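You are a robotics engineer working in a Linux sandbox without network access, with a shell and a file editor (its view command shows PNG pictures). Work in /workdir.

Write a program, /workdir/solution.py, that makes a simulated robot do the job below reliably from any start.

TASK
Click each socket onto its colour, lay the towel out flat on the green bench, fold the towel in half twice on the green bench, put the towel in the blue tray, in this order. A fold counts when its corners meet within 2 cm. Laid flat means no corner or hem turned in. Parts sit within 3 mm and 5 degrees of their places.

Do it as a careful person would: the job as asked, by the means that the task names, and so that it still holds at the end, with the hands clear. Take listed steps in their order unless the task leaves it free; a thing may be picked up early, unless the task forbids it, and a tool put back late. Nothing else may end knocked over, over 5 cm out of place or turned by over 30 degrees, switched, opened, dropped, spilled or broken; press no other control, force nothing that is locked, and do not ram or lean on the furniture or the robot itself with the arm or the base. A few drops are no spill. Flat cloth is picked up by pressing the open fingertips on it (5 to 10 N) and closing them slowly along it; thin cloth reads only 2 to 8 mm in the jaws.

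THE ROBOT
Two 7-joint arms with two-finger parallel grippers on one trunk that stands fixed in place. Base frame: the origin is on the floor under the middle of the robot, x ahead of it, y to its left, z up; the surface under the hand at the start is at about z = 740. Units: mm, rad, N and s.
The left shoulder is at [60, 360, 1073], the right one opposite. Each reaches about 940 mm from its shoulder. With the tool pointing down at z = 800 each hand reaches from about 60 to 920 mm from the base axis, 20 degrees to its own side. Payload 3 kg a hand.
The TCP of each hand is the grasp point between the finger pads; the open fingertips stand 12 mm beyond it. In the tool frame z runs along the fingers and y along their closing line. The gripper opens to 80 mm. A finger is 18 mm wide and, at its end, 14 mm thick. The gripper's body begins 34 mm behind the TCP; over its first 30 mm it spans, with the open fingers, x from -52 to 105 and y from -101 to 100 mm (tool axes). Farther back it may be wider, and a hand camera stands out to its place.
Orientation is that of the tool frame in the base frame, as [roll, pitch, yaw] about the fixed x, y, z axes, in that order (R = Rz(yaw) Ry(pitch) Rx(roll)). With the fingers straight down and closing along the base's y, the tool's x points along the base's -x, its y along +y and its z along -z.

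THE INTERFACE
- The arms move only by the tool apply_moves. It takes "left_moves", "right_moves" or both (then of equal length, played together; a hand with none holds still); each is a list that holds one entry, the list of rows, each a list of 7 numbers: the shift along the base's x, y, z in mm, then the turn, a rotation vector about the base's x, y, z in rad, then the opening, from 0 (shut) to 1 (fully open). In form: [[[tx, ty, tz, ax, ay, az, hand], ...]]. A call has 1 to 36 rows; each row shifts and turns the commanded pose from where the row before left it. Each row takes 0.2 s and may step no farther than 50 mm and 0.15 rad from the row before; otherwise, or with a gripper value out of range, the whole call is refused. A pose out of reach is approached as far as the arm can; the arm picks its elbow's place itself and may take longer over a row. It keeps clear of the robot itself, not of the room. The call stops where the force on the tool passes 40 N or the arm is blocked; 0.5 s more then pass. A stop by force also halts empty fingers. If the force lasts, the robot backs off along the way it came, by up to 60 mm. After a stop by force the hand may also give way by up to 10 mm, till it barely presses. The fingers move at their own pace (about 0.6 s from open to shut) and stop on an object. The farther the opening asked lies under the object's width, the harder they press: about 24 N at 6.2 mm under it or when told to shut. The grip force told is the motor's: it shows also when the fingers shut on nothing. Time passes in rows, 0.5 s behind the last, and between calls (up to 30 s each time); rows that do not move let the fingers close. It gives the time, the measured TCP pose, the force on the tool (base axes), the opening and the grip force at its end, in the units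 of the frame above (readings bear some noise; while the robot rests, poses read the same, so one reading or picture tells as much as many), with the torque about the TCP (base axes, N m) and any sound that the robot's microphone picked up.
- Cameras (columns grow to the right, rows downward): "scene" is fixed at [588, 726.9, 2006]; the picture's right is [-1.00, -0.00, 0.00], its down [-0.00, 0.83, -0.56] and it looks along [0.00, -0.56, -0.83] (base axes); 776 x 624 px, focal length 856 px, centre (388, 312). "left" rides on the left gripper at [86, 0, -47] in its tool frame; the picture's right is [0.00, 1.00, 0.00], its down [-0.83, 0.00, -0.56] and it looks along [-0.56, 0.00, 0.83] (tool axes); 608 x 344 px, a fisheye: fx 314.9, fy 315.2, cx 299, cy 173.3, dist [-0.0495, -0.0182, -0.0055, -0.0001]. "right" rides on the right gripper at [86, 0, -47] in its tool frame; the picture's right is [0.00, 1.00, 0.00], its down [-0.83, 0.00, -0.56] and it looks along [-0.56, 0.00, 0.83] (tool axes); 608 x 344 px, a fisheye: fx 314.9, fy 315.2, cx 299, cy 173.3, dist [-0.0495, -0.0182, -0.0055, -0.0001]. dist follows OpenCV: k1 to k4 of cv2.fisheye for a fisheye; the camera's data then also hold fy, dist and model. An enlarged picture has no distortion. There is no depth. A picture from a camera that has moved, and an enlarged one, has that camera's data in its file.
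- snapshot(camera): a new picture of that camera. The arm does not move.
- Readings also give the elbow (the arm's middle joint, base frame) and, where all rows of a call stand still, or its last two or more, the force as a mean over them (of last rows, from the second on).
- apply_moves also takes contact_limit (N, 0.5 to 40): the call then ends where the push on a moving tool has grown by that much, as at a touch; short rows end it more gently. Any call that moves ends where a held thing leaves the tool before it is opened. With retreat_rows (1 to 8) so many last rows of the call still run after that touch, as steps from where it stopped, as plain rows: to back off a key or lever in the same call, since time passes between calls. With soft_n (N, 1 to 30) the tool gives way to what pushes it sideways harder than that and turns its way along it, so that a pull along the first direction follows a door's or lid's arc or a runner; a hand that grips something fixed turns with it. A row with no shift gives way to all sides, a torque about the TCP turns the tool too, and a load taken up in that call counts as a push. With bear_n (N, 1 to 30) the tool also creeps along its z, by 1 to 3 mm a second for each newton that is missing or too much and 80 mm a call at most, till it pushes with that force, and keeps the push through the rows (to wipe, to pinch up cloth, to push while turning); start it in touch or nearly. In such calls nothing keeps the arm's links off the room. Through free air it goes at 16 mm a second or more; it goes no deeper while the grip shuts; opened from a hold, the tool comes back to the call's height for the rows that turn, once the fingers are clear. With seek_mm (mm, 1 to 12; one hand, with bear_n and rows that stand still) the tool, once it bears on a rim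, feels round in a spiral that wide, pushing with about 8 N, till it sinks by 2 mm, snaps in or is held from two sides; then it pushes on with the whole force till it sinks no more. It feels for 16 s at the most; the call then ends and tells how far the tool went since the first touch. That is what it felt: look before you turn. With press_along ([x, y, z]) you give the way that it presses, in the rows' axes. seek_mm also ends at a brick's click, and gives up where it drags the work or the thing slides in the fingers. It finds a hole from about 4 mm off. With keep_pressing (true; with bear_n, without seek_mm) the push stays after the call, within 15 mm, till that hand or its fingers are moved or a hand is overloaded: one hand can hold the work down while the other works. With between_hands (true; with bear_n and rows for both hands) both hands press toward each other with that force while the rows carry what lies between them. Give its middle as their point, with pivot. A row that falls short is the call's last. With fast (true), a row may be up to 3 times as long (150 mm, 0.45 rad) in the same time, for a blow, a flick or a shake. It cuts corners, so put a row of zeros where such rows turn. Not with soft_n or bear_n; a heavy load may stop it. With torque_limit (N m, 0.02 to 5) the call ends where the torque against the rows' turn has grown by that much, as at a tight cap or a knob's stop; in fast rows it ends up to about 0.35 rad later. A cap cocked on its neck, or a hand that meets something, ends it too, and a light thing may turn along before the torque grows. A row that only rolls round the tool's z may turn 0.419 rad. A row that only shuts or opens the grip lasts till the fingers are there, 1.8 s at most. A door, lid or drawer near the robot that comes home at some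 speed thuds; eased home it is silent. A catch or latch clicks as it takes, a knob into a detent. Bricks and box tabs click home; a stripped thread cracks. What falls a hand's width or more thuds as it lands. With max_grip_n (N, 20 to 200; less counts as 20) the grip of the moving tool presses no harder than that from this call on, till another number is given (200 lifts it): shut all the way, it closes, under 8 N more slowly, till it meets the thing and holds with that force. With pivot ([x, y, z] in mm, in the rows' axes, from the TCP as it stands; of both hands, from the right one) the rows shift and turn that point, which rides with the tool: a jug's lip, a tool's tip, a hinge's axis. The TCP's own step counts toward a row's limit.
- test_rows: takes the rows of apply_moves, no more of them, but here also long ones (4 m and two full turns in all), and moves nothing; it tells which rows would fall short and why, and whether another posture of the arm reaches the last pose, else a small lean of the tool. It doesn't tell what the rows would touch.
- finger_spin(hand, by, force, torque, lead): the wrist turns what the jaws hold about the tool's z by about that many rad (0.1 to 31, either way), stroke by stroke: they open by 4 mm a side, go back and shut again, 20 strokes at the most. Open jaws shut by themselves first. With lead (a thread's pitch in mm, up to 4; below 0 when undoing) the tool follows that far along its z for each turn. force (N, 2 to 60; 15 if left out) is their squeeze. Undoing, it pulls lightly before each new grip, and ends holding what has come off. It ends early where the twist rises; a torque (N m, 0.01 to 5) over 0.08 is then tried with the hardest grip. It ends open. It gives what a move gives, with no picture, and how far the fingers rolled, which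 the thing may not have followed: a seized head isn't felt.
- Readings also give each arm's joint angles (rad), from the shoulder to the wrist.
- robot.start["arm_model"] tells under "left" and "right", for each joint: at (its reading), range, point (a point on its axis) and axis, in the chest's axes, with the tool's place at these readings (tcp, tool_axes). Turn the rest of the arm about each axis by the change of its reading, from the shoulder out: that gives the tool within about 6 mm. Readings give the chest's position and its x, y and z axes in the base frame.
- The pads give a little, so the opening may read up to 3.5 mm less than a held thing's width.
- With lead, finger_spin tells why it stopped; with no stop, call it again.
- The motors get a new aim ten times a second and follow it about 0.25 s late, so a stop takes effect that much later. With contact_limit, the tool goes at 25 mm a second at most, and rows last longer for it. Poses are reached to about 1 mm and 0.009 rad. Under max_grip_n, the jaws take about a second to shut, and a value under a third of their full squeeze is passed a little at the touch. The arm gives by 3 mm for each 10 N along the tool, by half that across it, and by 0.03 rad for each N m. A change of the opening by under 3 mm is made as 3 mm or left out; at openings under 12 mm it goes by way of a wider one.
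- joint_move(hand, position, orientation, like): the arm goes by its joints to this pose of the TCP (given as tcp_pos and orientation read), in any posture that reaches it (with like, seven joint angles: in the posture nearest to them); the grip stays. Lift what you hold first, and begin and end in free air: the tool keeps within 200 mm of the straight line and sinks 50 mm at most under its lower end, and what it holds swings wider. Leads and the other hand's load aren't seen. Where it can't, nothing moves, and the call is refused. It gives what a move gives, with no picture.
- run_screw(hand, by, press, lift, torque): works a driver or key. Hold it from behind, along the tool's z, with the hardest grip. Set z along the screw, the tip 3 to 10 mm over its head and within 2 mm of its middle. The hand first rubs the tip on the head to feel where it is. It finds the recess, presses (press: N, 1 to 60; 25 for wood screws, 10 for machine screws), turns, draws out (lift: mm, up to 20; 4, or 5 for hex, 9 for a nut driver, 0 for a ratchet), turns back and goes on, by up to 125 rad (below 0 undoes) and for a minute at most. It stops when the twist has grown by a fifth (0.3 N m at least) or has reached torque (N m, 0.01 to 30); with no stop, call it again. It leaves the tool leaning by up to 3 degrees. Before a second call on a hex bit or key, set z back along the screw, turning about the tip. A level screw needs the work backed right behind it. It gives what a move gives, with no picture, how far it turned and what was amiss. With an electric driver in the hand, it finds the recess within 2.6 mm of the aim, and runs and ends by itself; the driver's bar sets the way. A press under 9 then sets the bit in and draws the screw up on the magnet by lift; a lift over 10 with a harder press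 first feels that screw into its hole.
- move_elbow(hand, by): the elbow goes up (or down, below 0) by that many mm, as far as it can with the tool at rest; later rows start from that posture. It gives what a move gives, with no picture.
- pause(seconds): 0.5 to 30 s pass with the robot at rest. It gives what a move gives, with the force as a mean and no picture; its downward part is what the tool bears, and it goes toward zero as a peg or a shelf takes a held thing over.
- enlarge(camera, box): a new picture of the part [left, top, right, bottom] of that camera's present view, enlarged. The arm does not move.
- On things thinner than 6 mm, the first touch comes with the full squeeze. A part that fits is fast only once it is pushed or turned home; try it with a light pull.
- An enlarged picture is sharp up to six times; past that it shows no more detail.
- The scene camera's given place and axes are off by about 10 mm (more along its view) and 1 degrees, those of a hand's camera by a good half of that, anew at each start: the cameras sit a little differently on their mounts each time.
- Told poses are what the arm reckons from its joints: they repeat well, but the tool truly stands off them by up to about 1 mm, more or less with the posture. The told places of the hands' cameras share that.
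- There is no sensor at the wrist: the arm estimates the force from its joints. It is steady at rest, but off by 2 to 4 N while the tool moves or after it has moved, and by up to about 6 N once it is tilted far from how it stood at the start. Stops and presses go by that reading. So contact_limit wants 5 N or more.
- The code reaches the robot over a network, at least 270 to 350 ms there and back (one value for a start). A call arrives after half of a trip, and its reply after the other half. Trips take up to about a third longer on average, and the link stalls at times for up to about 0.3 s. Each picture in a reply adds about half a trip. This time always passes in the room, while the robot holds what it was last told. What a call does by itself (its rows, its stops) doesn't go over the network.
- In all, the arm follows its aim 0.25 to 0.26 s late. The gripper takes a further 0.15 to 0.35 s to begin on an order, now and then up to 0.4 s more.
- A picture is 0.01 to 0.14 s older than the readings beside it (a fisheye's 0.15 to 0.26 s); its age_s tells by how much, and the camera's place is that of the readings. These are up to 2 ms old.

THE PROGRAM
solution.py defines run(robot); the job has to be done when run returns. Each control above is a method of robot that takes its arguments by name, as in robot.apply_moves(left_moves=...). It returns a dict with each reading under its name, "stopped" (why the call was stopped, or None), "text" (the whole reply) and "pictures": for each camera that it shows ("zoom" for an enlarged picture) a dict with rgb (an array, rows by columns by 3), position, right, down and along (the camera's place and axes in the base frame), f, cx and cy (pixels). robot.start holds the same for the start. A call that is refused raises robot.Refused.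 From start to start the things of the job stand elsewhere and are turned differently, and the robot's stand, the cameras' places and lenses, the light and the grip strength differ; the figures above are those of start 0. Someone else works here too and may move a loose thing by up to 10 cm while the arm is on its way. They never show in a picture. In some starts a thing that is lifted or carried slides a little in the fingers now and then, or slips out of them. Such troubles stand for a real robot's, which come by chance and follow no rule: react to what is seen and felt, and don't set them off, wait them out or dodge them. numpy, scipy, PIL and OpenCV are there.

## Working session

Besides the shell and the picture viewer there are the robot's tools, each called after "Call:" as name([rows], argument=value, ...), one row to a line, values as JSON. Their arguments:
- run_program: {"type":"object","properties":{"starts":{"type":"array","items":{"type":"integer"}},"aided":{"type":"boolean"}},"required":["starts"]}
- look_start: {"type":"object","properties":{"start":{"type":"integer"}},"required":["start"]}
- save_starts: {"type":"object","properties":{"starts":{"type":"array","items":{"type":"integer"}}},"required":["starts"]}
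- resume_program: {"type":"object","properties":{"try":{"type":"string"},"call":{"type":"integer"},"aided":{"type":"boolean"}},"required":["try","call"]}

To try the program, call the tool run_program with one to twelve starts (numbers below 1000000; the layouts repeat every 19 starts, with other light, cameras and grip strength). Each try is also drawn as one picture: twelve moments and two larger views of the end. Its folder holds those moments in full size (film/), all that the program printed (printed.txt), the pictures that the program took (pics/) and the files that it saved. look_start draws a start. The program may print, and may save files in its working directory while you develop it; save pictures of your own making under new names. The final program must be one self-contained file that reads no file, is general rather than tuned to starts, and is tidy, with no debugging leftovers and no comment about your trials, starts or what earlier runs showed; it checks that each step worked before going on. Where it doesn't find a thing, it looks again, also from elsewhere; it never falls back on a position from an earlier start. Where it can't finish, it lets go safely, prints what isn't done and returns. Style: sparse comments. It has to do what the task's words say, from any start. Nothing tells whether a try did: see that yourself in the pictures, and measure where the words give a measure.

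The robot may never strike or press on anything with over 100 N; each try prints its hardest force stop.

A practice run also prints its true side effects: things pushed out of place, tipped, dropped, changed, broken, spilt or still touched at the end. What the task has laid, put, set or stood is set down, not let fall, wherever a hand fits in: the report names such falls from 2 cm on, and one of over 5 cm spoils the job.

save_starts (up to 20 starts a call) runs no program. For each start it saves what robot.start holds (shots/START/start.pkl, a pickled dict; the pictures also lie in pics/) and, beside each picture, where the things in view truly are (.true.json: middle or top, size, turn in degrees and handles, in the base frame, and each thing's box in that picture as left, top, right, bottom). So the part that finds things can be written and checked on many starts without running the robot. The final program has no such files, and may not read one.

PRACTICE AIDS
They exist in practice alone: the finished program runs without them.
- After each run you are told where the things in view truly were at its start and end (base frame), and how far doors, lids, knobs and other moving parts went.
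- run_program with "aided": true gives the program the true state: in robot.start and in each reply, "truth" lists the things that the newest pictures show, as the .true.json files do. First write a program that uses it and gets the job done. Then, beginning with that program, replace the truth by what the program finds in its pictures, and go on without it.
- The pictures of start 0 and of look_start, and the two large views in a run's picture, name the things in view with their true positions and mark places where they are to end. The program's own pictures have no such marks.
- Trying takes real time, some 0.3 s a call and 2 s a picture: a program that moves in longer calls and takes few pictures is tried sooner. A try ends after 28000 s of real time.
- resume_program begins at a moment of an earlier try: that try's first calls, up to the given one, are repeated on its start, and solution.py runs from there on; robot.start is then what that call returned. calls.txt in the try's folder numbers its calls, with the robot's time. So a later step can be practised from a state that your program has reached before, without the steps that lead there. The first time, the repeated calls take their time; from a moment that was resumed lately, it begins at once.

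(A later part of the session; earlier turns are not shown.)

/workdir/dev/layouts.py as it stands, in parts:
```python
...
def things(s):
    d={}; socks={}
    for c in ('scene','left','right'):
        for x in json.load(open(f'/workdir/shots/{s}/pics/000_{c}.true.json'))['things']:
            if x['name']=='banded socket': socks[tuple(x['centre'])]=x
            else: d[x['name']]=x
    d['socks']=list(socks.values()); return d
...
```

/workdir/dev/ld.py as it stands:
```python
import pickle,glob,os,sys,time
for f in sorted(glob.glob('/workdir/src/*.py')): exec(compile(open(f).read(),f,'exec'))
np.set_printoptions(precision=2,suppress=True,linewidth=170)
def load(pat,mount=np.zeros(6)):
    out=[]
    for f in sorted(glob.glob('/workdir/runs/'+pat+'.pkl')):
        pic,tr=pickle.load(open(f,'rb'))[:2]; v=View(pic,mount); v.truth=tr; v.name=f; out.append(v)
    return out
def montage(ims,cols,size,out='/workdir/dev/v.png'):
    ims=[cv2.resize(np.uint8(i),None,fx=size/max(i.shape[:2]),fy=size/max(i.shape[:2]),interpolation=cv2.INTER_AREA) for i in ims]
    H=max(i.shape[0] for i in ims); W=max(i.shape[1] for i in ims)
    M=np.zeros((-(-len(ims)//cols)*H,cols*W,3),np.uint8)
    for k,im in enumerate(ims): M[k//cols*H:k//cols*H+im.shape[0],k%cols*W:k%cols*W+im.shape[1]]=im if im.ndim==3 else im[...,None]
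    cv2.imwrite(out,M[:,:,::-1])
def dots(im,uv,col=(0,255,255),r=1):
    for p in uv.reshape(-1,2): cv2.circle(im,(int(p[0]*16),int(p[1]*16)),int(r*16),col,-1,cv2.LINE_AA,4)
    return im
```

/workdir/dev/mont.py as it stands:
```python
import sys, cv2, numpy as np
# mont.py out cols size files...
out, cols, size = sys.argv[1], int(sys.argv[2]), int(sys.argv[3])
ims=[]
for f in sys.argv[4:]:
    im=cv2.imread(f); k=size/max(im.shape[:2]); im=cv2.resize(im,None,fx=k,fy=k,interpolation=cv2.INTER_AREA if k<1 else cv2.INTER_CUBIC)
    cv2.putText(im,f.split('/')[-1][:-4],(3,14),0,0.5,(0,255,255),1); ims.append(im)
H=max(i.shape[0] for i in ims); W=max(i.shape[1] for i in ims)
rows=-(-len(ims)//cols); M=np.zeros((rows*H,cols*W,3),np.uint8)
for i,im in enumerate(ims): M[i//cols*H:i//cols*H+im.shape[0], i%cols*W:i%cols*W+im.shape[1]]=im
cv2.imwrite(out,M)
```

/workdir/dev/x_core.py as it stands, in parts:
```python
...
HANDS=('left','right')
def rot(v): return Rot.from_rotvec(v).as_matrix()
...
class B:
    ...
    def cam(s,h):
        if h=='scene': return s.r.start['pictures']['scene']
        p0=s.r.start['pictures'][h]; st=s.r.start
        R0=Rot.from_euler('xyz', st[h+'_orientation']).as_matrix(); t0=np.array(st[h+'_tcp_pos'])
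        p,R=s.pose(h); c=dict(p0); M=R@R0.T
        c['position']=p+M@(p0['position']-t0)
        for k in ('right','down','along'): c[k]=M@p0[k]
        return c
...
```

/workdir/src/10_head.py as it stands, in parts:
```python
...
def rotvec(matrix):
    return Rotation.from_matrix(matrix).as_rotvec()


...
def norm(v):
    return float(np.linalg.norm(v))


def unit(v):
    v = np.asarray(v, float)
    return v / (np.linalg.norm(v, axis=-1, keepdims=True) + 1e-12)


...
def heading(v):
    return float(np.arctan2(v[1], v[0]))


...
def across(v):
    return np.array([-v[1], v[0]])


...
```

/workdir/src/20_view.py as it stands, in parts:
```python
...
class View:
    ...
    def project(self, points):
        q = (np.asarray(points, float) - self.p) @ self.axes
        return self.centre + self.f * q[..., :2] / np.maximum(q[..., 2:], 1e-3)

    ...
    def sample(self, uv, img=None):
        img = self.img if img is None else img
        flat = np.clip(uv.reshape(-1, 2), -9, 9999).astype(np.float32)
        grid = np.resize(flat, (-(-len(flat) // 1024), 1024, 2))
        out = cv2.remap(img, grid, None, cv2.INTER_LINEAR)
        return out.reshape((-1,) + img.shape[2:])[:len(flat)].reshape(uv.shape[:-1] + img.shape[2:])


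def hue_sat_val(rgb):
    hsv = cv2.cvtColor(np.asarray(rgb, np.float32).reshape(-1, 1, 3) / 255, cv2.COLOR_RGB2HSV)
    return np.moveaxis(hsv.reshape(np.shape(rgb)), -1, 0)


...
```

```bash
cd /workdir && time python3 dev/t.py; ls runs/007_start0; python3 dev/mont.py dev/v.png 4 400 runs/007_start0/p0[1-9]*.png runs/007_start0/p1[0-5]*.png
```

```text
0 rms 0.3863900204070645 2150 p [508.47 110.72 764.64] [511.0, 109.0, 763.0] up [-0.01 -0.53 57.3 ] 
  L [-2.44  0.68  4.75] [-0.45  0.65 -0.18] R [ 7.25  2.68 -4.42] [ 0.89 -0.69 -0.09] 
  m [13.5  20.11  0.4   9.41  3.21 -5.45 -4.35 -2.78 -1.07  0.57  1.75  2.9   4.32  4.07]
9 rms 0.22859619921977264 1998 p [517.66 163.   765.09] [515.0, 162.0, 763.0] up [-0.03 -0.16 57.3 ] 
  L [-0.31  3.5  -3.37] [ 0.13  0.33 -0.61] R [ 0.53 -0.34 -8.98] [ 0.2  -0.43 -0.32] 
  m [13.44 20.    0.24  9.53  3.17 -4.43 -3.42 -1.9  -0.43  1.13  2.14  3.05  3.85  4.06]
13 rms 0.307135029367284 1997 p [569.86 266.47 764.04] [567.0, 266.0, 763.0] up [ 0.06 -0.2  57.3 ] 
  L [ 1.71 -1.62 11.61] [-0.14  0.45 -0.32] R [ 3.35 -2.11  4.48] [-0.89  0.07  0.32] 
  m [13.55 20.    0.15  9.63  3.22 -4.82 -3.64 -2.05 -0.56  1.1   2.29  3.31  4.37  3.96]
1 rms 0.350153997067164 2181 p [506.72  72.07 766.51] [508.0, 73.0, 763.0] up [-0.28  0.19 57.3 ] 
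  L [ 2.55 -2.81 -1.8 ] [0.61 0.59 0.11] R [ 7.9  -1.71  6.71] [ 0.11 -0.74  0.15] 
  m [13.43 20.05  0.48  9.4   3.14 -4.98 -3.89 -2.37 -0.77  0.88  2.09  3.25  4.59  4.08]
2 rms 0.5362997282458204 2143 p [575.57  66.67 762.43] [572.0, 67.0, 762.0] up [ -0.17 -15.92  55.04] 
  L [-0.73 -5.25  7.77] [-0.51 -0.49  0.31] R [ 2.59  4.94 -4.66] [0.96 0.37 0.82] 
  m [13.27 19.85  0.71  9.29  3.03 -4.14 -3.36 -2.07 -0.64  0.86  2.01  3.26  4.09  4.13]
10 rms 0.30848502703321 2115 p [583.53 117.96 764.83] [585.0, 119.0, 762.0] up [  0.5  -11.28  56.18] 
  L [1.97 1.83 0.08] [ 0.48  0.13 -0.06] R [-0.31 -2.78  4.52] [0.08 0.4  0.06] 
  m [13.32 20.    0.37  9.47  3.18 -4.37 -3.34 -1.84 -0.36  1.09  2.01  2.95  3.85  4.01]
calls.txt
film
film.png
log.txt
p01_overL.pkl
p01_overL.png
p02_overR.pkl
p02_overR.png
p03_board0.pkl
p03_board0.png
p04_board0.pkl
p04_board0.png
p05_board1.pkl
p05_board1.png
p06_board1.pkl
p06_board1.png
p07_board2.pkl
p07_board2.png
p08_board2.pkl
p08_board2.png
p09_railL0.pkl
p09_railL0.png
p10_stud.pkl
p10_stud.png
p11_railL1.pkl
p11_railL1.png
p12_railL2.pkl
p12_railL2.png
p13_railL3.pkl
p13_railL3.png
p14_railL4.pkl
p14_railL4.png
p15_railR0.pkl
p15_railR0.png
p16_railR1.pkl
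p16_railR1.png
p17_railR2.pkl
p17_railR2.png
p18_railR3.pkl
p18_railR3.png
p19_grip.pkl
p19_grip.png
p20_grip.pkl
p20_grip.png
p21_grip.pkl
p21_grip.png
p22_finger.pkl
p22_finger.png
pics
printed.txt
solution.py
real	6m55.173s
user	7m14.563s
sys	0m0.325s
```

View /workdir/dev/v.png

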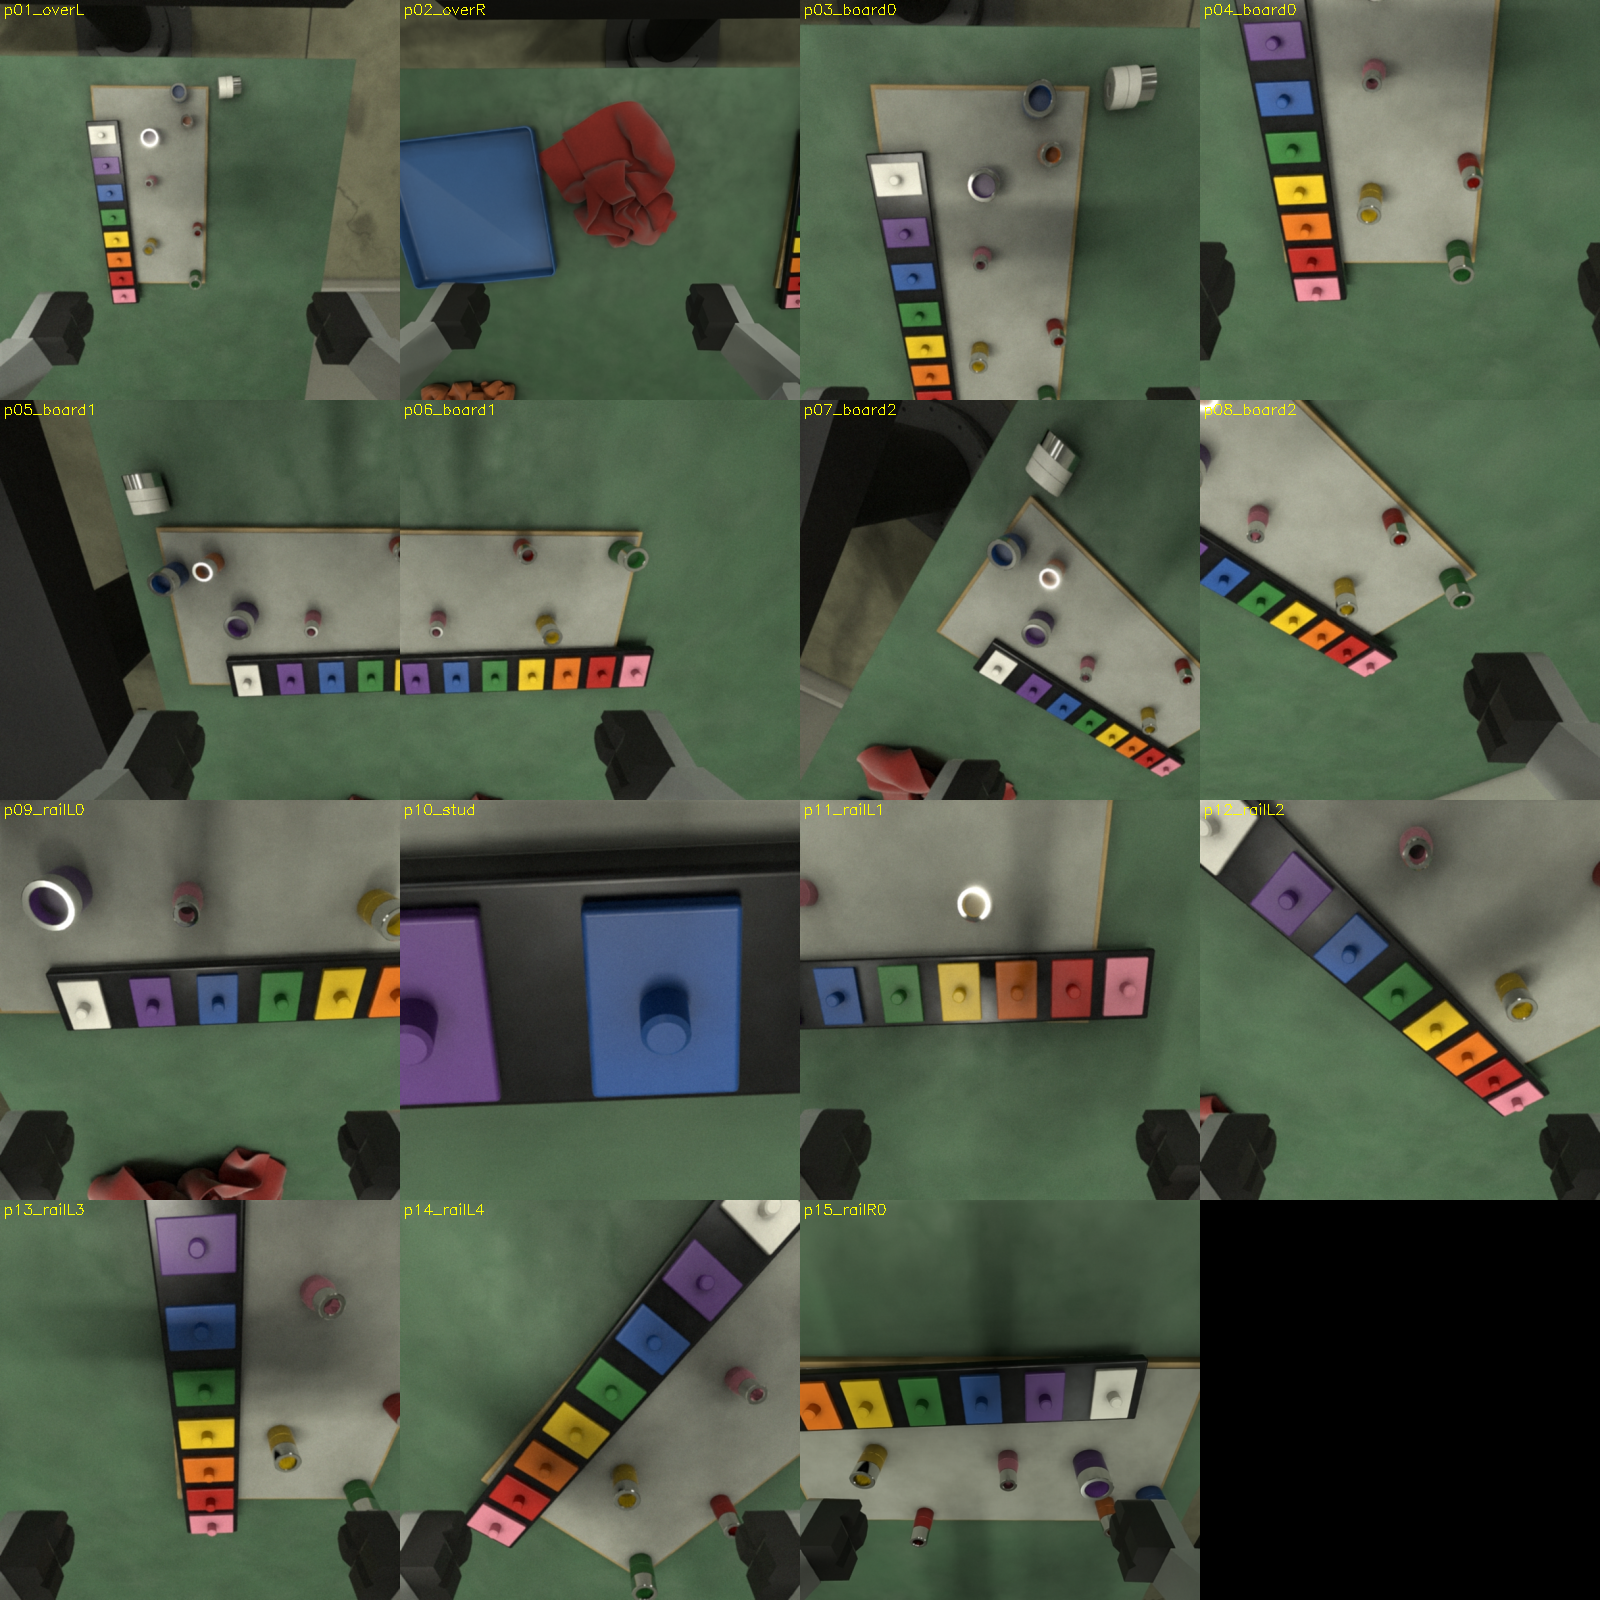

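```bash
cd /workdir
cat dev/layouts.py; cat > dev/t.py <<'E'
exec(open('/workdir/dev/ld.py').read())
from layouts import things
S=np.array([-143,-107,-70,-32,8,50,94,141.])
for st in (0,9,13,1,2,10):
    tr=things(st)['socket rail']
    for v in load(f'007_start{st}/p*railL3*')+load(f'007_start{st}/p*railR2*'):
        best=None
        for flip in (0,np.pi):
            R=rot([0,0,np.radians(tr['yaw'])+np.pi/2+flip]); p=np.array(tr['centre'],float)+[0,0,2]
            c=v.sample(v.project(p+R@[S[2],12,0])); sc=c[0]-c[2]
            if best is None or sc>best[0]: best=(sc,R,p)
        _,R,p=best
        print(st,[tuple(np.round(hue_sat_val(np.median(v.sample(v.project(p+np.array([[s+a,b,0] for a in(-4,0,4) for b in (-9,9)])@R.T)),0))*[1,100,100]).astype(int).tolist()) for s in S])
print(things(0)['socks'])
E
python3 dev/t.py; python3 dev/mont.py dev/v.png 3 600 runs/007_start{1,9,10}/p0{5,7}*.png
```

```text
import json, glob, numpy as np, cv2
def things(s):
    d={}; socks={}
    for c in ('scene','left','right'):
        for x in json.load(open(f'/workdir/shots/{s}/pics/000_{c}.true.json'))['things']:
            if x['name']=='banded socket': socks[tuple(x['centre'])]=x
            else: d[x['name']]=x
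    d['socks']=list(socks.values()); return d
def rect(c,size,yaw):
    a=np.radians(yaw); R=np.array([[np.cos(a),-np.sin(a)],[np.sin(a),np.cos(a)]])
    return np.array(c[:2])+(np.array([[1,1],[1,-1],[-1,-1],[-1,1]])*np.array(size[:2])/2)@R.T
if __name__=='__main__':
    ims=[]
    for s in range(19):
        d=things(s); im=np.full((300,400,3),255,np.uint8)
        f=lambda P:np.int32(np.c_[(700-np.atleast_2d(P)[:,1])/3.8,(1200-np.atleast_2d(P)[:,0])/3.5*3.5/3.8])
        b=d['green bench']; cv2.fillPoly(im,[f(rect(b['top'],b['size'],b['yaw']))],(170,220,170))
        for n,c in (('socket board',(160,160,160)),('socket rail',(0,0,0)),('blue tray',(255,100,0))):
            if n in d: cv2.fillPoly(im,[f(rect(d[n]['centre'],d[n]['size'],d[n]['yaw']))],c)
        for y in (360,-360):
            for r in (790,860): cv2.circle(im,tuple(map(int,f([60,y])[0])),int(r/3.8),(0,0,200),1)
        t=d['towel']['centre']; cv2.polylines(im,[f(rect(t,[350,350],0))],True,(0,0,255))
        cv2.putText(im,str(s),(5,20),0,.7,(0,0,0),2); ims.append(im)
    ims.append(im*0)
    cv2.imwrite('dev/v.png',np.vstack([np.hstack(ims[i:i+4]) for i in range(0,20,4)]))
0 [(352, 38, 86), (4, 80, 68), (26, 84, 85), (48, 83, 88), (118, 50, 36), (217, 64, 30), (274, 29, 53), (0, 0, 0)]
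0 [(354, 38, 75), (4, 80, 60), (26, 84, 75), (49, 83, 77), (117, 51, 24), (215, 69, 28), (275, 26, 44), (0, 0, 0)]
9 [(0, 0, 0), (3, 45, 66), (24, 69, 63), (51, 81, 42), (126, 52, 41), (218, 71, 59), (265, 53, 53), (128, 4, 88)]
9 [(0, 0, 0), (3, 47, 72), (23, 72, 68), (48, 80, 49), (124, 49, 45), (218, 68, 66), (268, 52, 57), (71, 4, 97)]
13 [(0, 0, 0), (5, 52, 67), (23, 74, 69), (47, 85, 54), (118, 49, 40), (218, 67, 58), (273, 51, 51), (49, 8, 88)]
13 [(0, 0, 0), (4, 80, 44), (24, 85, 68), (47, 85, 80), (118, 54, 43), (217, 69, 57), (277, 52, 52), (43, 13, 97)]
1 [(354, 44, 50), (4, 80, 70), (25, 85, 89), (45, 84, 87), (113, 49, 28), (221, 54, 36), (284, 33, 45), (0, 0, 0)]
1 [(351, 34, 88), (3, 78, 80), (27, 82, 98), (48, 81, 100), (118, 47, 30), (218, 66, 38), (277, 29, 61), (0, 0, 0)]
2 [(0, 0, 0), (6, 60, 68), (24, 78, 86), (45, 82, 51), (116, 52, 40), (216, 67, 62), (279, 50, 55), (46, 11, 98)]
2 [(0, 0, 0), (5, 69, 66), (24, 81, 78), (45, 82, 47), (114, 54, 30), (216, 67, 57), (280, 48, 50), (43, 12, 94)]
10 [(340, 37, 66), (2, 77, 58), (25, 82, 75), (48, 80, 66), (121, 47, 26), (220, 66, 47), (265, 45, 48), (0, 0, 0)]
10 [(351, 52, 22), (360, 78, 31), (25, 82, 55), (49, 80, 51), (124, 50, 18), (220, 70, 31), (264, 51, 34), (0, 0, 0)]
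[{'name': 'banded socket', 'centre': [442.0, 174.0, 768.0], 'size': [17.0, 17.0, 32.0], 'yaw': 19.0, 'tilt': 0, 'foot_top_z': [752.0, 784.0], 'box': [538, 10, 562, 33]}, {'name': 'banded socket', 'centre': [523.0, 249.0, 768.0], 'size': [17.0, 17.0, 32.0], 'yaw': -172.0, 'tilt': 0, 'foot_top_z': [752.0, 784.0], 'box': [560, 68, 579, 88]}, {'name': 'banded socket', 'centre': [349.0, 233.0, 768.0], 'size': [18.0, 18.0, 32.0], 'yaw': 80.0, 'tilt': 0, 'foot_top_z': [752.0, 784.0], 'box': [549, -34, 581, 5]}, {'name': 'banded socket', 'centre': [554.0, 168.0, 768.0], 'size': [19.0, 19.0, 32.0], 'yaw': 155.0, 'tilt': 0, 'foot_top_z': [752.0, 784.0], 'box': [530, 76, 552, 98]}, {'name': 'banded socket', 'centre': [617.0, 246.0, 768.0], 'size': [22.0, 22.0, 32.0], 'yaw': 58.0, 'tilt': 0, 'foot_top_z': [752.0, 784.0], 'box': [549, 117, 567, 139]}, {'name': 'banded socket', 'centre': [310.0, 221.0, 768.0], 'size': [24.0, 24.0, 32.0], 'yaw': -10.0, 'tilt': 0, 'foot_top_z': [752.0, 784.0], 'box': [539, -54, 569, -18]}, {'name': 'banded socket', 'centre': [373.0, 178.0, 768.0], 'size': [26.0, 26.0, 32.0], 'yaw': -160.0, 'tilt': 0, 'foot_top_z': [752.0, 784.0], 'box': [529, -38, 569, 6]}, {'name': 'banded socket', 'centre': [299.0, 295.0, 754.0], 'size': [30.0, 30.0, 32.0], 'yaw': -175.0, 'tilt': 90, 'foot_top_z': [736.0, 773.0]}]
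```

View /workdir/dev/v.png

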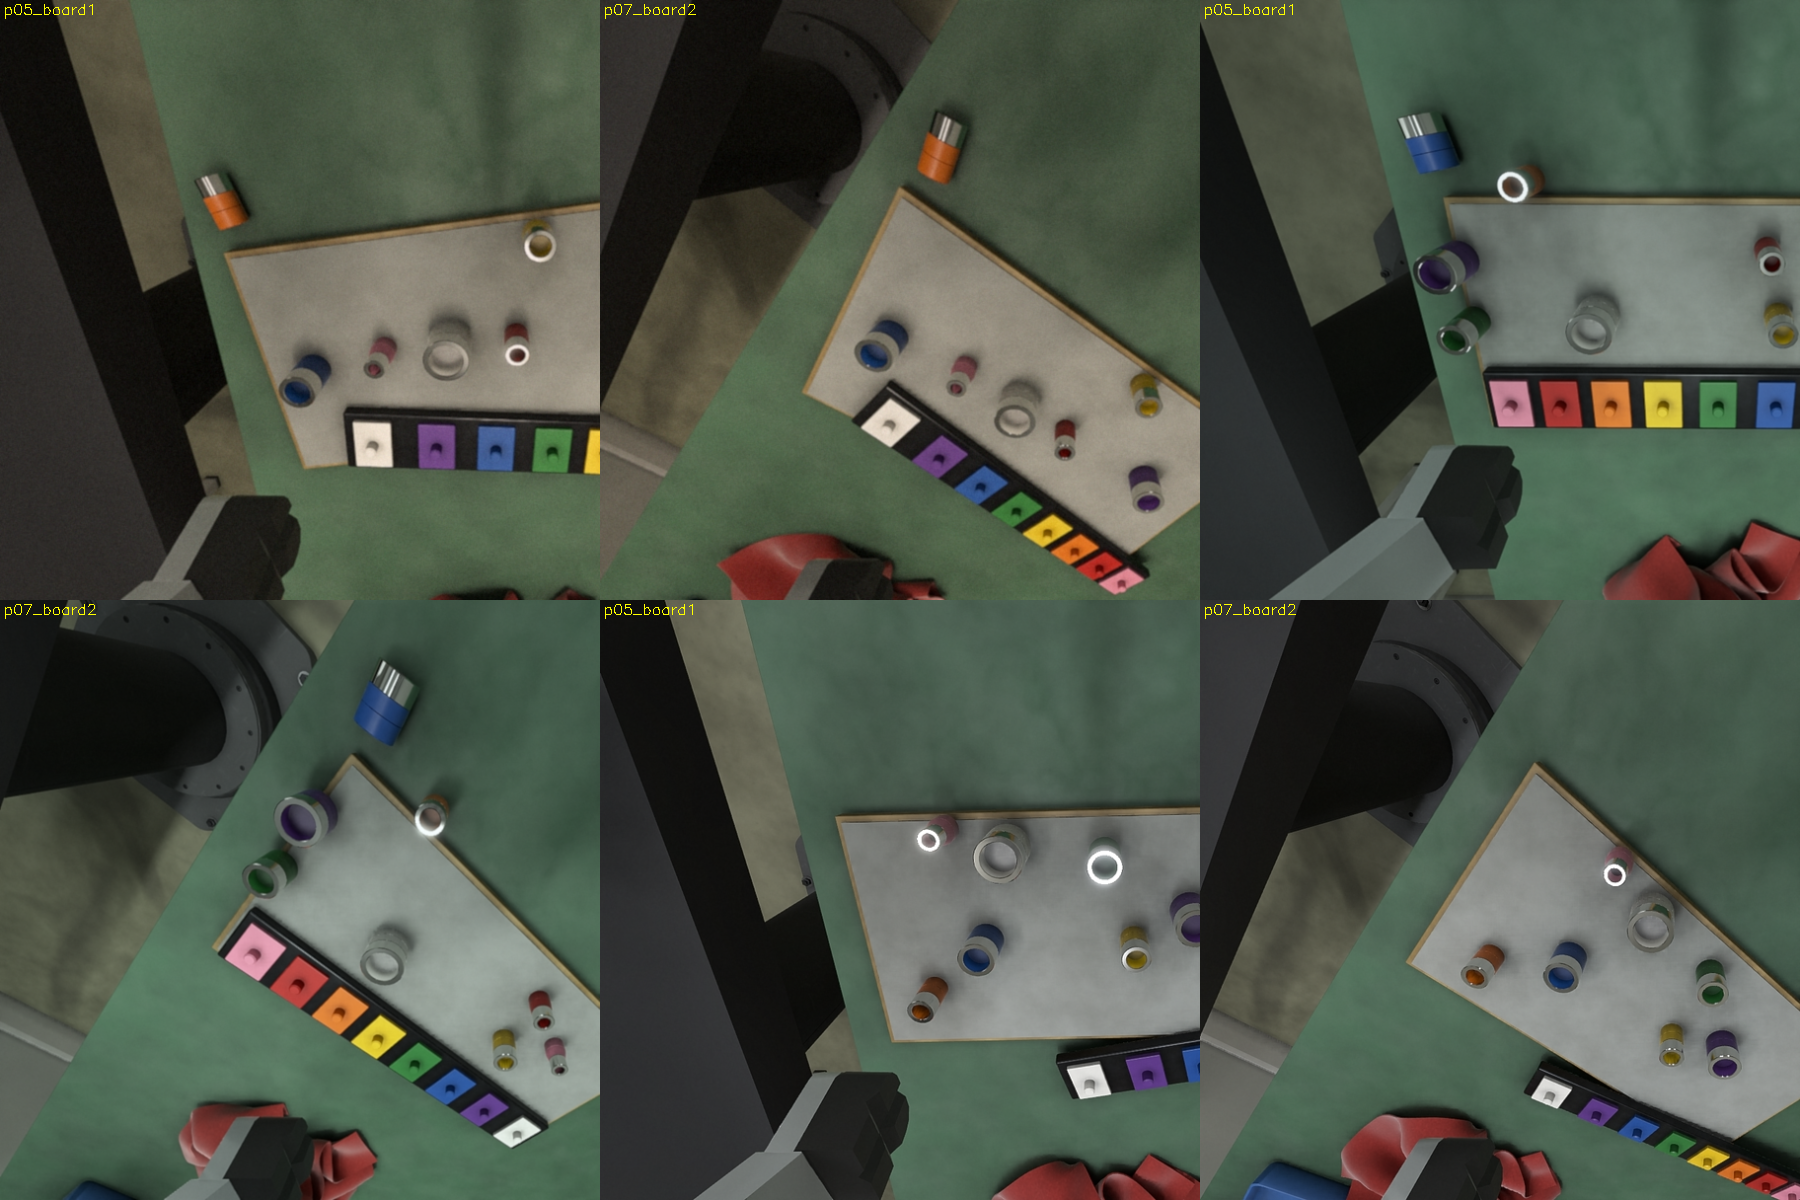

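```bash
cd /workdir && cat > src/20_view.py <<'E'
# ---------------------------------------------------------------- pictures

COLOURS = ("pink", "red", "orange", "yellow", "green", "blue", "purple", "white")
HUES = ((347, 16, 0.18, 0.72), (3, 12, 0.55, 9), (24, 12, 0.58, 9), (48, 14, 0.55, 9),
        (122, 30, 0.42, 9), (218, 24, 0.35, 9), (272, 32, 0.2, 9))


def ramp(x, low, high):
    return np.clip((x - low) / (high - low), 0, 1)


def hue_sat_val(rgb):
    hsv = cv2.cvtColor(np.asarray(rgb, np.float32).reshape(-1, 1, 3) / 255, cv2.COLOR_RGB2HSV)
    return np.moveaxis(hsv.reshape(np.shape(rgb)), -1, 0)


def likeness(rgb, colour):
    """How well pixels match one of COLOURS, from 0 to 1."""
    hue, sat, val = hue_sat_val(rgb)
    if COLOURS[colour] == "white":
        return ramp(sat, 0.3, 0.2) * ramp(val, 0.15, 0.3)
    middle, spread, palest, deepest = HUES[colour]
    off = np.abs((hue - middle + 180) % 360 - 180)
    return (ramp(off, spread, spread / 2) * ramp(sat, palest - 0.06, palest + 0.06)
            * ramp(sat, deepest + 0.06, deepest - 0.06) * ramp(val, 0.05, 0.1))


def blur(image, sigma):
    return cv2.GaussianBlur(np.asarray(image, np.float32), (0, 0), sigma)


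class View:
    """A picture without distortion; mount is the camera's error as a shift and a turn in its own axes."""

    def __init__(self, picture, camera, mount):
        self.camera = camera
        self.img = blur(picture["rgb"], 0.8)
        self.told = (np.array(picture["position"], float),
                     np.column_stack([picture["right"], picture["down"], picture["along"]]))
        self.f = picture["f"]
        self.centre = np.array([picture["cx"], picture["cy"]]) - 0.5
        self.free = np.ones(self.img.shape[:2], np.float32)
        self.fields = {}
        self.set_mount(mount)

    def set_mount(self, mount):
        p, axes = self.told
        self.p, self.axes = p + axes @ mount[:3], axes @ rot(mount[3:])

    def project(self, points):
        q = (np.asarray(points, float) - self.p) @ self.axes
        return self.centre + self.f * q[..., :2] / np.maximum(q[..., 2:], 1e-3)

    def scale(self, point):
        """Pixels per mm at a point."""
        return self.f / max((point - self.p) @ self.axes[:, 2], 20.0)

    def hide(self, points):
        """Leaves out the part of the picture that a convex thing covers."""
        uv = np.clip(self.project(points), -9999, 9999).astype(np.int32)
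        cv2.fillConvexPoly(self.free, cv2.convexHull(uv), 0)

    def sample(self, uv, image=None):
        image = self.img if image is None else image
        flat = np.clip(uv.reshape(-1, 2), -9, 9999).astype(np.float32)
        grid = np.resize(flat, (-(-len(flat) // 1024), 1024, 2))
        out = cv2.remap(image, grid, None, cv2.INTER_LINEAR)
        return out.reshape((-1,) + image.shape[2:])[:len(flat)].reshape(uv.shape[:-1] + image.shape[2:])

    def sees(self, points):
        return self.sample(self.project(points), self.free)

    def flatten(self, grid, z):
        """The picture laid onto a level plane, and where that plane is in view."""
        uv = self.project(grid.points(z))
        return self.sample(uv), self.sample(uv, self.free)

    def edge_field(self, sigma):
        """The way of the edges at each pixel (as a doubled angle), whatever their contrast."""
        sigma = max(round(2 * sigma) / 2, 0.5)
        if sigma not in self.fields:
            self.fields[sigma] = blur(edge_ways(blur(self.img, 0.3 + sigma / 3)), sigma) * self.free[..., None]
        return self.fields[sigma]


def edge_ways(image):
    gx, gy = (cv2.Sobel(image, cv2.CV_32F, *d, scale=0.125) for d in ((1, 0), (0, 1)))
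    xx, yy, xy = (gx * gx).sum(2), (gy * gy).sum(2), (gx * gy).sum(2)
    return np.dstack([xx - yy, 2 * xy]) / (xx + yy + 12)[..., None]


class Grid:
    """A map of a rectangle of the bench: rows run along x, columns along y."""

    def __init__(self, low, high, cell):
        self.low, self.cell = np.array(low[:2], float), cell
        self.xy = np.stack(np.meshgrid(*(np.arange(a, b, cell) for a, b in zip(low[:2], high[:2])), indexing="ij"), -1)
        self.shape = self.xy.shape[:2]

    def points(self, z):
        return np.dstack([self.xy, np.full(self.shape, z)])

    def pixel(self, xy):
        return ((np.asarray(xy)[..., :2] - self.low) / self.cell)[..., ::-1]

    def place(self, pixel):
        return self.low + np.asarray(pixel, float)[..., ::-1] * self.cell

    def paint(self, outline):
        mask = np.zeros(self.shape, np.uint8)
        cv2.fillPoly(mask, [np.round(self.pixel(outline)).astype(np.int32)], 1)
        return mask > 0

    def peaks(self, score, count, apart):
        score, found = score.copy(), []
        while len(found) < count and score.max() > 0:
            found.append(self.xy[np.unravel_index(score.argmax(), self.shape)])
            score[np.linalg.norm(self.xy - found[-1], axis=2) < apart] = 0
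        return found


E
cat > src/30_rail.py <<'E'
# ---------------------------------------------------------------- the rail

BOARD = BENCH + 12
PAD_LEVEL = BOARD + 13
STUDS = np.array([-143.0, -107, -70, -32, 8, 50, 94, 141])
STUD_HEIGHT = 9.5
PAD = np.array([13.4, 20.0])
RAIL = np.array([165.0, 25.0])
SQUARE = np.array([[1.0, 1], [-1, 1], [-1, -1], [1, -1]])


class Rail:
    """The middle of the pads' plane, and axes with x from pink to white."""

    def __init__(self, p, axes):
        self.p, self.axes = p, axes
        self.up = axes[:, 2]

    def moved(self, change):
        return Rail(self.p + change[:3], rot(change[3:6]) @ self.axes)

    def place(self, local):
        return self.p + np.asarray(local) @ self.axes.T

    def seat(self, colour):
        return self.place([STUDS[colour], 0, 0])

    def outline(self, margin=0.0):
        return self.place(np.c_[SQUARE * (RAIL + margin), np.zeros(4)])[:, :2]


def spot_rail(views, grid, headings):
    """The level rail that best matches the row of colours, and how many pads match."""
    maps, seen = 0, 0
    for view in views:
        rgb, free = view.flatten(grid, PAD_LEVEL)
        pads = [likeness(rgb, c) * free for c in range(8)]
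        pads[7] *= ramp(rgb.min(2), 120, 170)
        maps, seen = maps + np.array(pads), seen + free
    maps = [blur(m / np.maximum(seen, 1), 7 / grid.cell) for m in maps]
    best = (-1, None, 0)
    for angle in headings:
        score = sum(cv2.warpAffine(m, np.c_[np.eye(2), -s * way(angle)[::-1] / grid.cell], grid.shape[::-1])
                    for m, s in zip(maps, STUDS))
        if score.max() > best[0]:
            best = (score.max(), grid.xy[np.unravel_index(score.argmax(), grid.shape)], angle)
    return Rail(at(best[1], PAD_LEVEL), rot([0, 0, best[2]])), best[0]


def pad_edges():
    """Points on the pads' edges, each with its outward normal."""
    sides = [(n * PAD + t * across(n) * PAD, n) for n in np.array([[1, 0], [0, 1], [-1, 0], [0, -1]])
             for t in np.linspace(-0.75, 0.75, 6)]
    return (np.array([[s + p[0], p[1], 0] for s in STUDS for p, _ in sides]),
            np.array([[n[0], n[1], 0.0] for _ in STUDS for _, n in sides]))


def match_pad_edges(view, rail, reach):
    """Model points with the pixels and normals of the pad edges found within reach (mm) of them."""
    local, outward = pad_edges()
    points, outward = rail.place(local), outward @ rail.axes.T
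    step = min(0.25, reach / 6)
    steps = np.arange(-reach - 3 * step, reach + 3.1 * step, step)
    along = np.cross(rail.up, outward)
    uv = view.project(points[:, None, None] + steps[:, None, None] * outward[:, None, None]
                      + np.array([-0.8, 0, 0.8])[:, None] * along[:, None, None])
    rgb = view.sample(uv).mean(2)
    vivid = 2 * rgb.max(2) - rgb.min(2)
    fall = blur(vivid[:, :-4] - vivid[:, 4:], 0.01) / step
    top = fall.max(1, keepdims=True)
    near = np.abs(np.arange(fall.shape[1]) - fall.argmax(1)[:, None]) <= 3
    weight = np.maximum(fall - 0.5 * top, 0) * near + 1e-9
    offset = (weight * steps[2:-2]).sum(1) / weight.sum(1)
    good = (top[:, 0] > 50) & (np.abs(offset) < reach) & (view.sample(uv, view.free).min((1, 2)) > 0.99)
    found = points + offset[:, None] * outward
    pixel = view.project(found)
    tangent = unit(view.project(found + along) - pixel)
    return local[good], pixel[good], np.stack([-tangent[:, 1], tangent[:, 0]], 1)[good]


def match_pad_middles(view, rail):
    grid = Grid(rail.p - 200, rail.p + 200, 2.0)
    seen, _ = spot_rail([view], grid, heading(rail.axes[:, 0]) + np.radians(np.arange(-4, 5)))
    local = np.array([[s, 0, 0] for s in STUDS if view.sees(seen.place([s, 0, 0])) > 0.9] * 2).reshape(-1, 3)
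    return local, view.project(seen.place(local)), np.repeat(np.eye(2), len(local) // 2, 0)


def solve_rail(views, matches, rail, slack, prior, mounts=None):
    """Moves the rail, and the cameras' mounts if given, till the matched points fit; also gives the misfits in mm."""
    cameras = sorted({view.camera for view in views}) if mounts else []

    def misfits(x):
        moved = rail.moved(x)
        for view in views if mounts else ():
            view.set_mount(x[6 + 6 * cameras.index(view.camera):][:6])
        parts = [((view.project(moved.place(local)) - uv) * normal).sum(1) / view.scale(rail.p)
                 for view, (local, uv, normal) in zip(views, matches)]
        drift = np.r_[moved.p - prior[0].p, rotvec(moved.axes @ prior[0].axes.T)] / prior[1]
        loose = x[6:] / np.tile([6, 6, 6, 0.012, 0.012, 0.012], len(cameras))
        return np.concatenate(parts), np.r_[drift, loose]

    def cost(x):
        data, rest = misfits(x)
        return np.r_[np.sign(data) * np.sqrt(np.log1p((data / slack) ** 2)), rest]

    x = np.concatenate([np.zeros(6)] + [mounts[c] for c in cameras])
    x = least_squares(cost, x, x_scale=np.tile([1, 1, 1, 0.005, 0.005, 0.005], len(x) // 6), max_nfev=15).x
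    for k, camera in enumerate(cameras):
        mounts[camera] = x[6 + 6 * k:][:6]
    return rail.moved(x), misfits(x)[0]


def fit_rail(views, rail, spread, reaches, mounts=None):
    """The rail fitted to its pads' edges, and the number of edge points that agree with it."""
    prior = (rail, np.array(spread))
    if mounts:
        rail, _ = solve_rail(views, [match_pad_middles(v, rail) for v in views], rail, 2.0, prior, mounts)
    for reach in reaches:
        matches = [match_pad_edges(view, rail, reach) for view in views]
        rail, misfit = solve_rail(views, matches, rail, max(reach / 3, 0.4), prior, mounts)
    return rail, int((np.abs(misfit) < 0.5).sum())


E
cat > dev/ld.py <<'E'
import pickle,glob,os,sys,time
for f in sorted(glob.glob('/workdir/src/[0-9]*.py')): exec(compile(open(f).read(),f,'exec'))
np.set_printoptions(precision=2,suppress=True,linewidth=170)
def load(pat,mounts=None):
    out=[]
    for f in sorted(glob.glob('/workdir/runs/'+pat+'.pkl')):
        d=pickle.load(open(f,'rb'))
        if isinstance(d,View): v=d; v.img=v.img.astype(np.float32); v.free=v.free.astype(np.float32)
        else:
            pic,tr=d[:2]; cam='right' if ('R' in os.path.basename(f)) else 'left'
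            v=View(pic,cam,mounts[cam] if mounts else np.zeros(6)); v.truth=tr
        v.name=f; out.append(v)
    return out
def montage(ims,cols,size,out='/workdir/dev/v.png'):
    ims=[cv2.resize(np.uint8(np.clip(i,0,255)),None,fx=size/max(i.shape[:2]),fy=size/max(i.shape[:2]),interpolation=cv2.INTER_AREA) for i in ims]
    H=max(i.shape[0] for i in ims); W=max(i.shape[1] for i in ims)
    M=np.zeros((-(-len(ims)//cols)*H,cols*W,3),np.uint8)
    for k,im in enumerate(ims): M[k//cols*H:k//cols*H+im.shape[0],k%cols*W:k%cols*W+im.shape[1]]=im if im.ndim==3 else im[...,None]
    cv2.imwrite(out,M[:,:,::-1])
def dots(im,uv,col=(0,255,255),r=1):
    for p in np.clip(np.reshape(uv,(-1,2)),-999,9999): cv2.circle(im,(int(p[0]*16),int(p[1]*16)),int(r*16),col,-1,cv2.LINE_AA,4)
    return im
E
cat > dev/t.py <<'E'
exec(open('/workdir/dev/ld.py').read())
from layouts import things
cal={}
for st in (0,9,13,1,2,10):
    t=time.time()
    rail,sc=spot_rail(load(f'007_start{st}/p*over*'),Grid([200,-300],[900,600],3.),np.radians(np.arange(0,360,2.)))
    print(st,rail.p,heading(rail.axes[:,0])*57.3,sc,things(st)['socket rail']['centre'],time.time()-t)
    for pats in (('rail*','board*'),('railL*',),('railL[0124]','railR*')):
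        V=sum([load(f'007_start{st}/p*'+p) for p in pats],[]); m={h:np.zeros(6) for h in HANDS}; t=time.time()
        r,n=fit_rail(V,rail,[30,30,1.5,.3,.3,.3],(4,4,2,1,1),m)
        print('   ',r.p,r.up*57.3,n,len(V),*[m[h]*[1,1,1,57.3,57.3,57.3] for h in HANDS],round(time.time()-t,1))
        cal.setdefault(st,(r.p,r.axes,m))
pickle.dump(cal,open('/workdir/dev/cal.pkl','wb'))
E
python3 dev/t.py
```

```text
0 [506. 108. 765.] -176.01296440512417 7.2202086 [511.0, 109.0, 763.0] 0.6457452774047852
    [511.18 111.16 764.22] [-0.05  0.18 57.3 ] 1984 15 [-1.53  0.04  5.57 -0.54  0.45 -0.18] [ 7.36  1.54 -3.37  0.74 -0.68 -0.1 ] 2.0
    [511.33 111.09 764.33] [ 0.09 -0.26 57.3 ] 767 5 [-1.57  0.85  5.81 -0.36  0.47 -0.17] [0. 0. 0. 0. 0. 0.] 0.5
    [511.77 110.19 765.1 ] [-0.1   0.01 57.3 ] 1045 8 [-1.78  1.98  5.26 -0.36  0.55 -0.07] [ 6.3   3.   -3.79  0.77 -0.56 -0.11] 1.0
9 [512. 162. 765.] 0.0 5.5586095 [515.0, 162.0, 763.0] 0.5626916885375977
    [515.27 163.03 764.93] [ 0.03 -0.28 57.3 ] 2090 15 [ 0.42  3.26 -3.34  0.09  0.16 -0.52] [ 0.79 -0.33 -8.9   0.21 -0.48 -0.22] 1.7
    [515.17 162.95 764.83] [ 0.13 -0.32 57.3 ] 774 5 [ 0.05  4.08 -3.31  0.31  0.24 -0.6 ] [0. 0. 0. 0. 0. 0.] 0.5
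    [515.36 162.72 762.44] [-0.13  0.03 57.3 ] 1042 8 [-1.47  1.43 -1.05 -0.12  0.62 -1.09] [-1.   -0.3  -6.48  0.34 -0.09 -0.72] 1.1
13 [569. 264. 765.] 2.0001473227855016 7.473637 [567.0, 266.0, 763.0] 0.6500709056854248
    [567.45 266.46 763.21] [ 0.05 -0.24 57.3 ] 2132 15 [ 2.5  -2.74 12.75 -0.34  0.25 -0.27] [ 3.56 -2.41  5.92 -0.91 -0.    0.36] 1.6
    [567.44 266.38 763.93] [ 0.1  -0.52 57.3 ] 745 5 [ 1.78 -1.77 12.24 -0.17  0.44 -0.33] [0. 0. 0. 0. 0. 0.] 0.4
    [567.38 266.34 763.08] [ 0.09 -0.38 57.3 ] 1187 8 [ 1.61 -2.16 12.92 -0.18  0.47 -0.44] [ 2.81 -3.3   5.93 -1.04  0.15  0.24] 0.8
1 [515.  66. 765.] 178.01311172790963 7.349376 [508.0, 73.0, 763.0] 0.5760443210601807
    [509.32  71.97 765.95] [-0.2   0.07 57.3 ] 1990 15 [ 2.54 -2.83 -0.72  0.64  0.59  0.26] [ 7.99 -1.41  7.86  0.24 -0.76  0.22] 1.5
    [509.34  72.15 767.45] [-0.03 -0.19 57.3 ] 786 5 [ 3.64 -1.44 -1.88  0.83  0.34  0.41] [0. 0. 0. 0. 0. 0.] 0.5
    [509.39  71.8  765.5 ] [-0.19  0.16 57.3 ] 1098 8 [ 2.83 -3.17 -0.24  0.58  0.52  0.15] [ 7.6  -2.1   8.4   0.13 -0.69  0.2 ] 1.2
2 [572.  72. 765.] -6.000441968356503 6.7096195 [572.0, 67.0, 762.0] 0.6468067169189453
    [572.57  67.23 762.65] [ -0.13 -14.69  55.38] 1831 15 [-0.56 -4.93  6.41 -0.43 -0.52  0.19] [ 3.21  6.3  -6.1   1.24  0.22  0.71] 1.8
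    [572.26  67.17 762.74] [ -0.22 -15.36  55.2 ] 746 5 [-0.36 -4.48  6.05 -0.27 -0.59  0.34] [0. 0. 0. 0. 0. 0.] 0.5
    [572.99  67.09 762.15] [ -0.08 -15.42  55.19] 922 8 [-0.15 -5.03  7.43 -0.42 -0.59  0.28] [ 2.67  5.58 -4.97  1.13  0.33  0.85] 0.9
10 [587. 117. 765.] -168.0123751139821 7.5170608 [585.0, 119.0, 762.0] 0.487595796585083
    [585.84 118.6  764.48] [  0.23 -10.92  56.25] 2118 15 [1.24 0.93 0.01 0.31 0.31 0.02] [-0.25 -3.09  4.77 -0.01  0.39  0.08] 1.4
    [586.09 118.49 764.67] [  0.35 -10.95  56.24] 789 5 [ 1.38  1.64 -0.02  0.41  0.3  -0.14] [0. 0. 0. 0. 0. 0.] 0.5
    [585.8 118.6 764.3] [  0.46 -11.02  56.23] 1120 8 [ 2.09  1.93  0.25  0.57  0.08 -0.09] [-0.21 -2.15  4.84  0.28  0.39  0.12] 1.0
```

```bash
cd /workdir && cat > dev/t.py <<'E'
exec(open('/workdir/dev/ld.py').read())
from layouts import things
cal=pickle.load(open('/workdir/dev/cal.pkl','rb'))
ims=[]
for st in (9,10):
    V=load(f'007_start{st}/p*board*',cal[st][2])+load(f'007_start{st}/p*rail*',cal[st][2])
    so=sorted(things(st)['socks'],key=lambda s:s['size'][0])
    for s in so:
        P=np.array(s['centre'],float)
        c=[(v.scale(P),i) for i,v in enumerate(V) if all(v.sees(P+d)>.9 for d in np.r_[np.eye(3),-np.eye(3)]*22)]
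        for _,i in sorted(c)[-2:]:
            v=V[i]; uv=v.project(P); k=v.scale(P)/6
            ims.append(cv2.warpAffine(v.img*1.4,np.array([[k,0,uv[0]-150*k],[0,k,uv[1]-150*k]]),(300,300),flags=cv2.WARP_INVERSE_MAP|cv2.INTER_CUBIC))
montage(ims,8,220)
E
python3 dev/t.py
```

```text
(no output)
```

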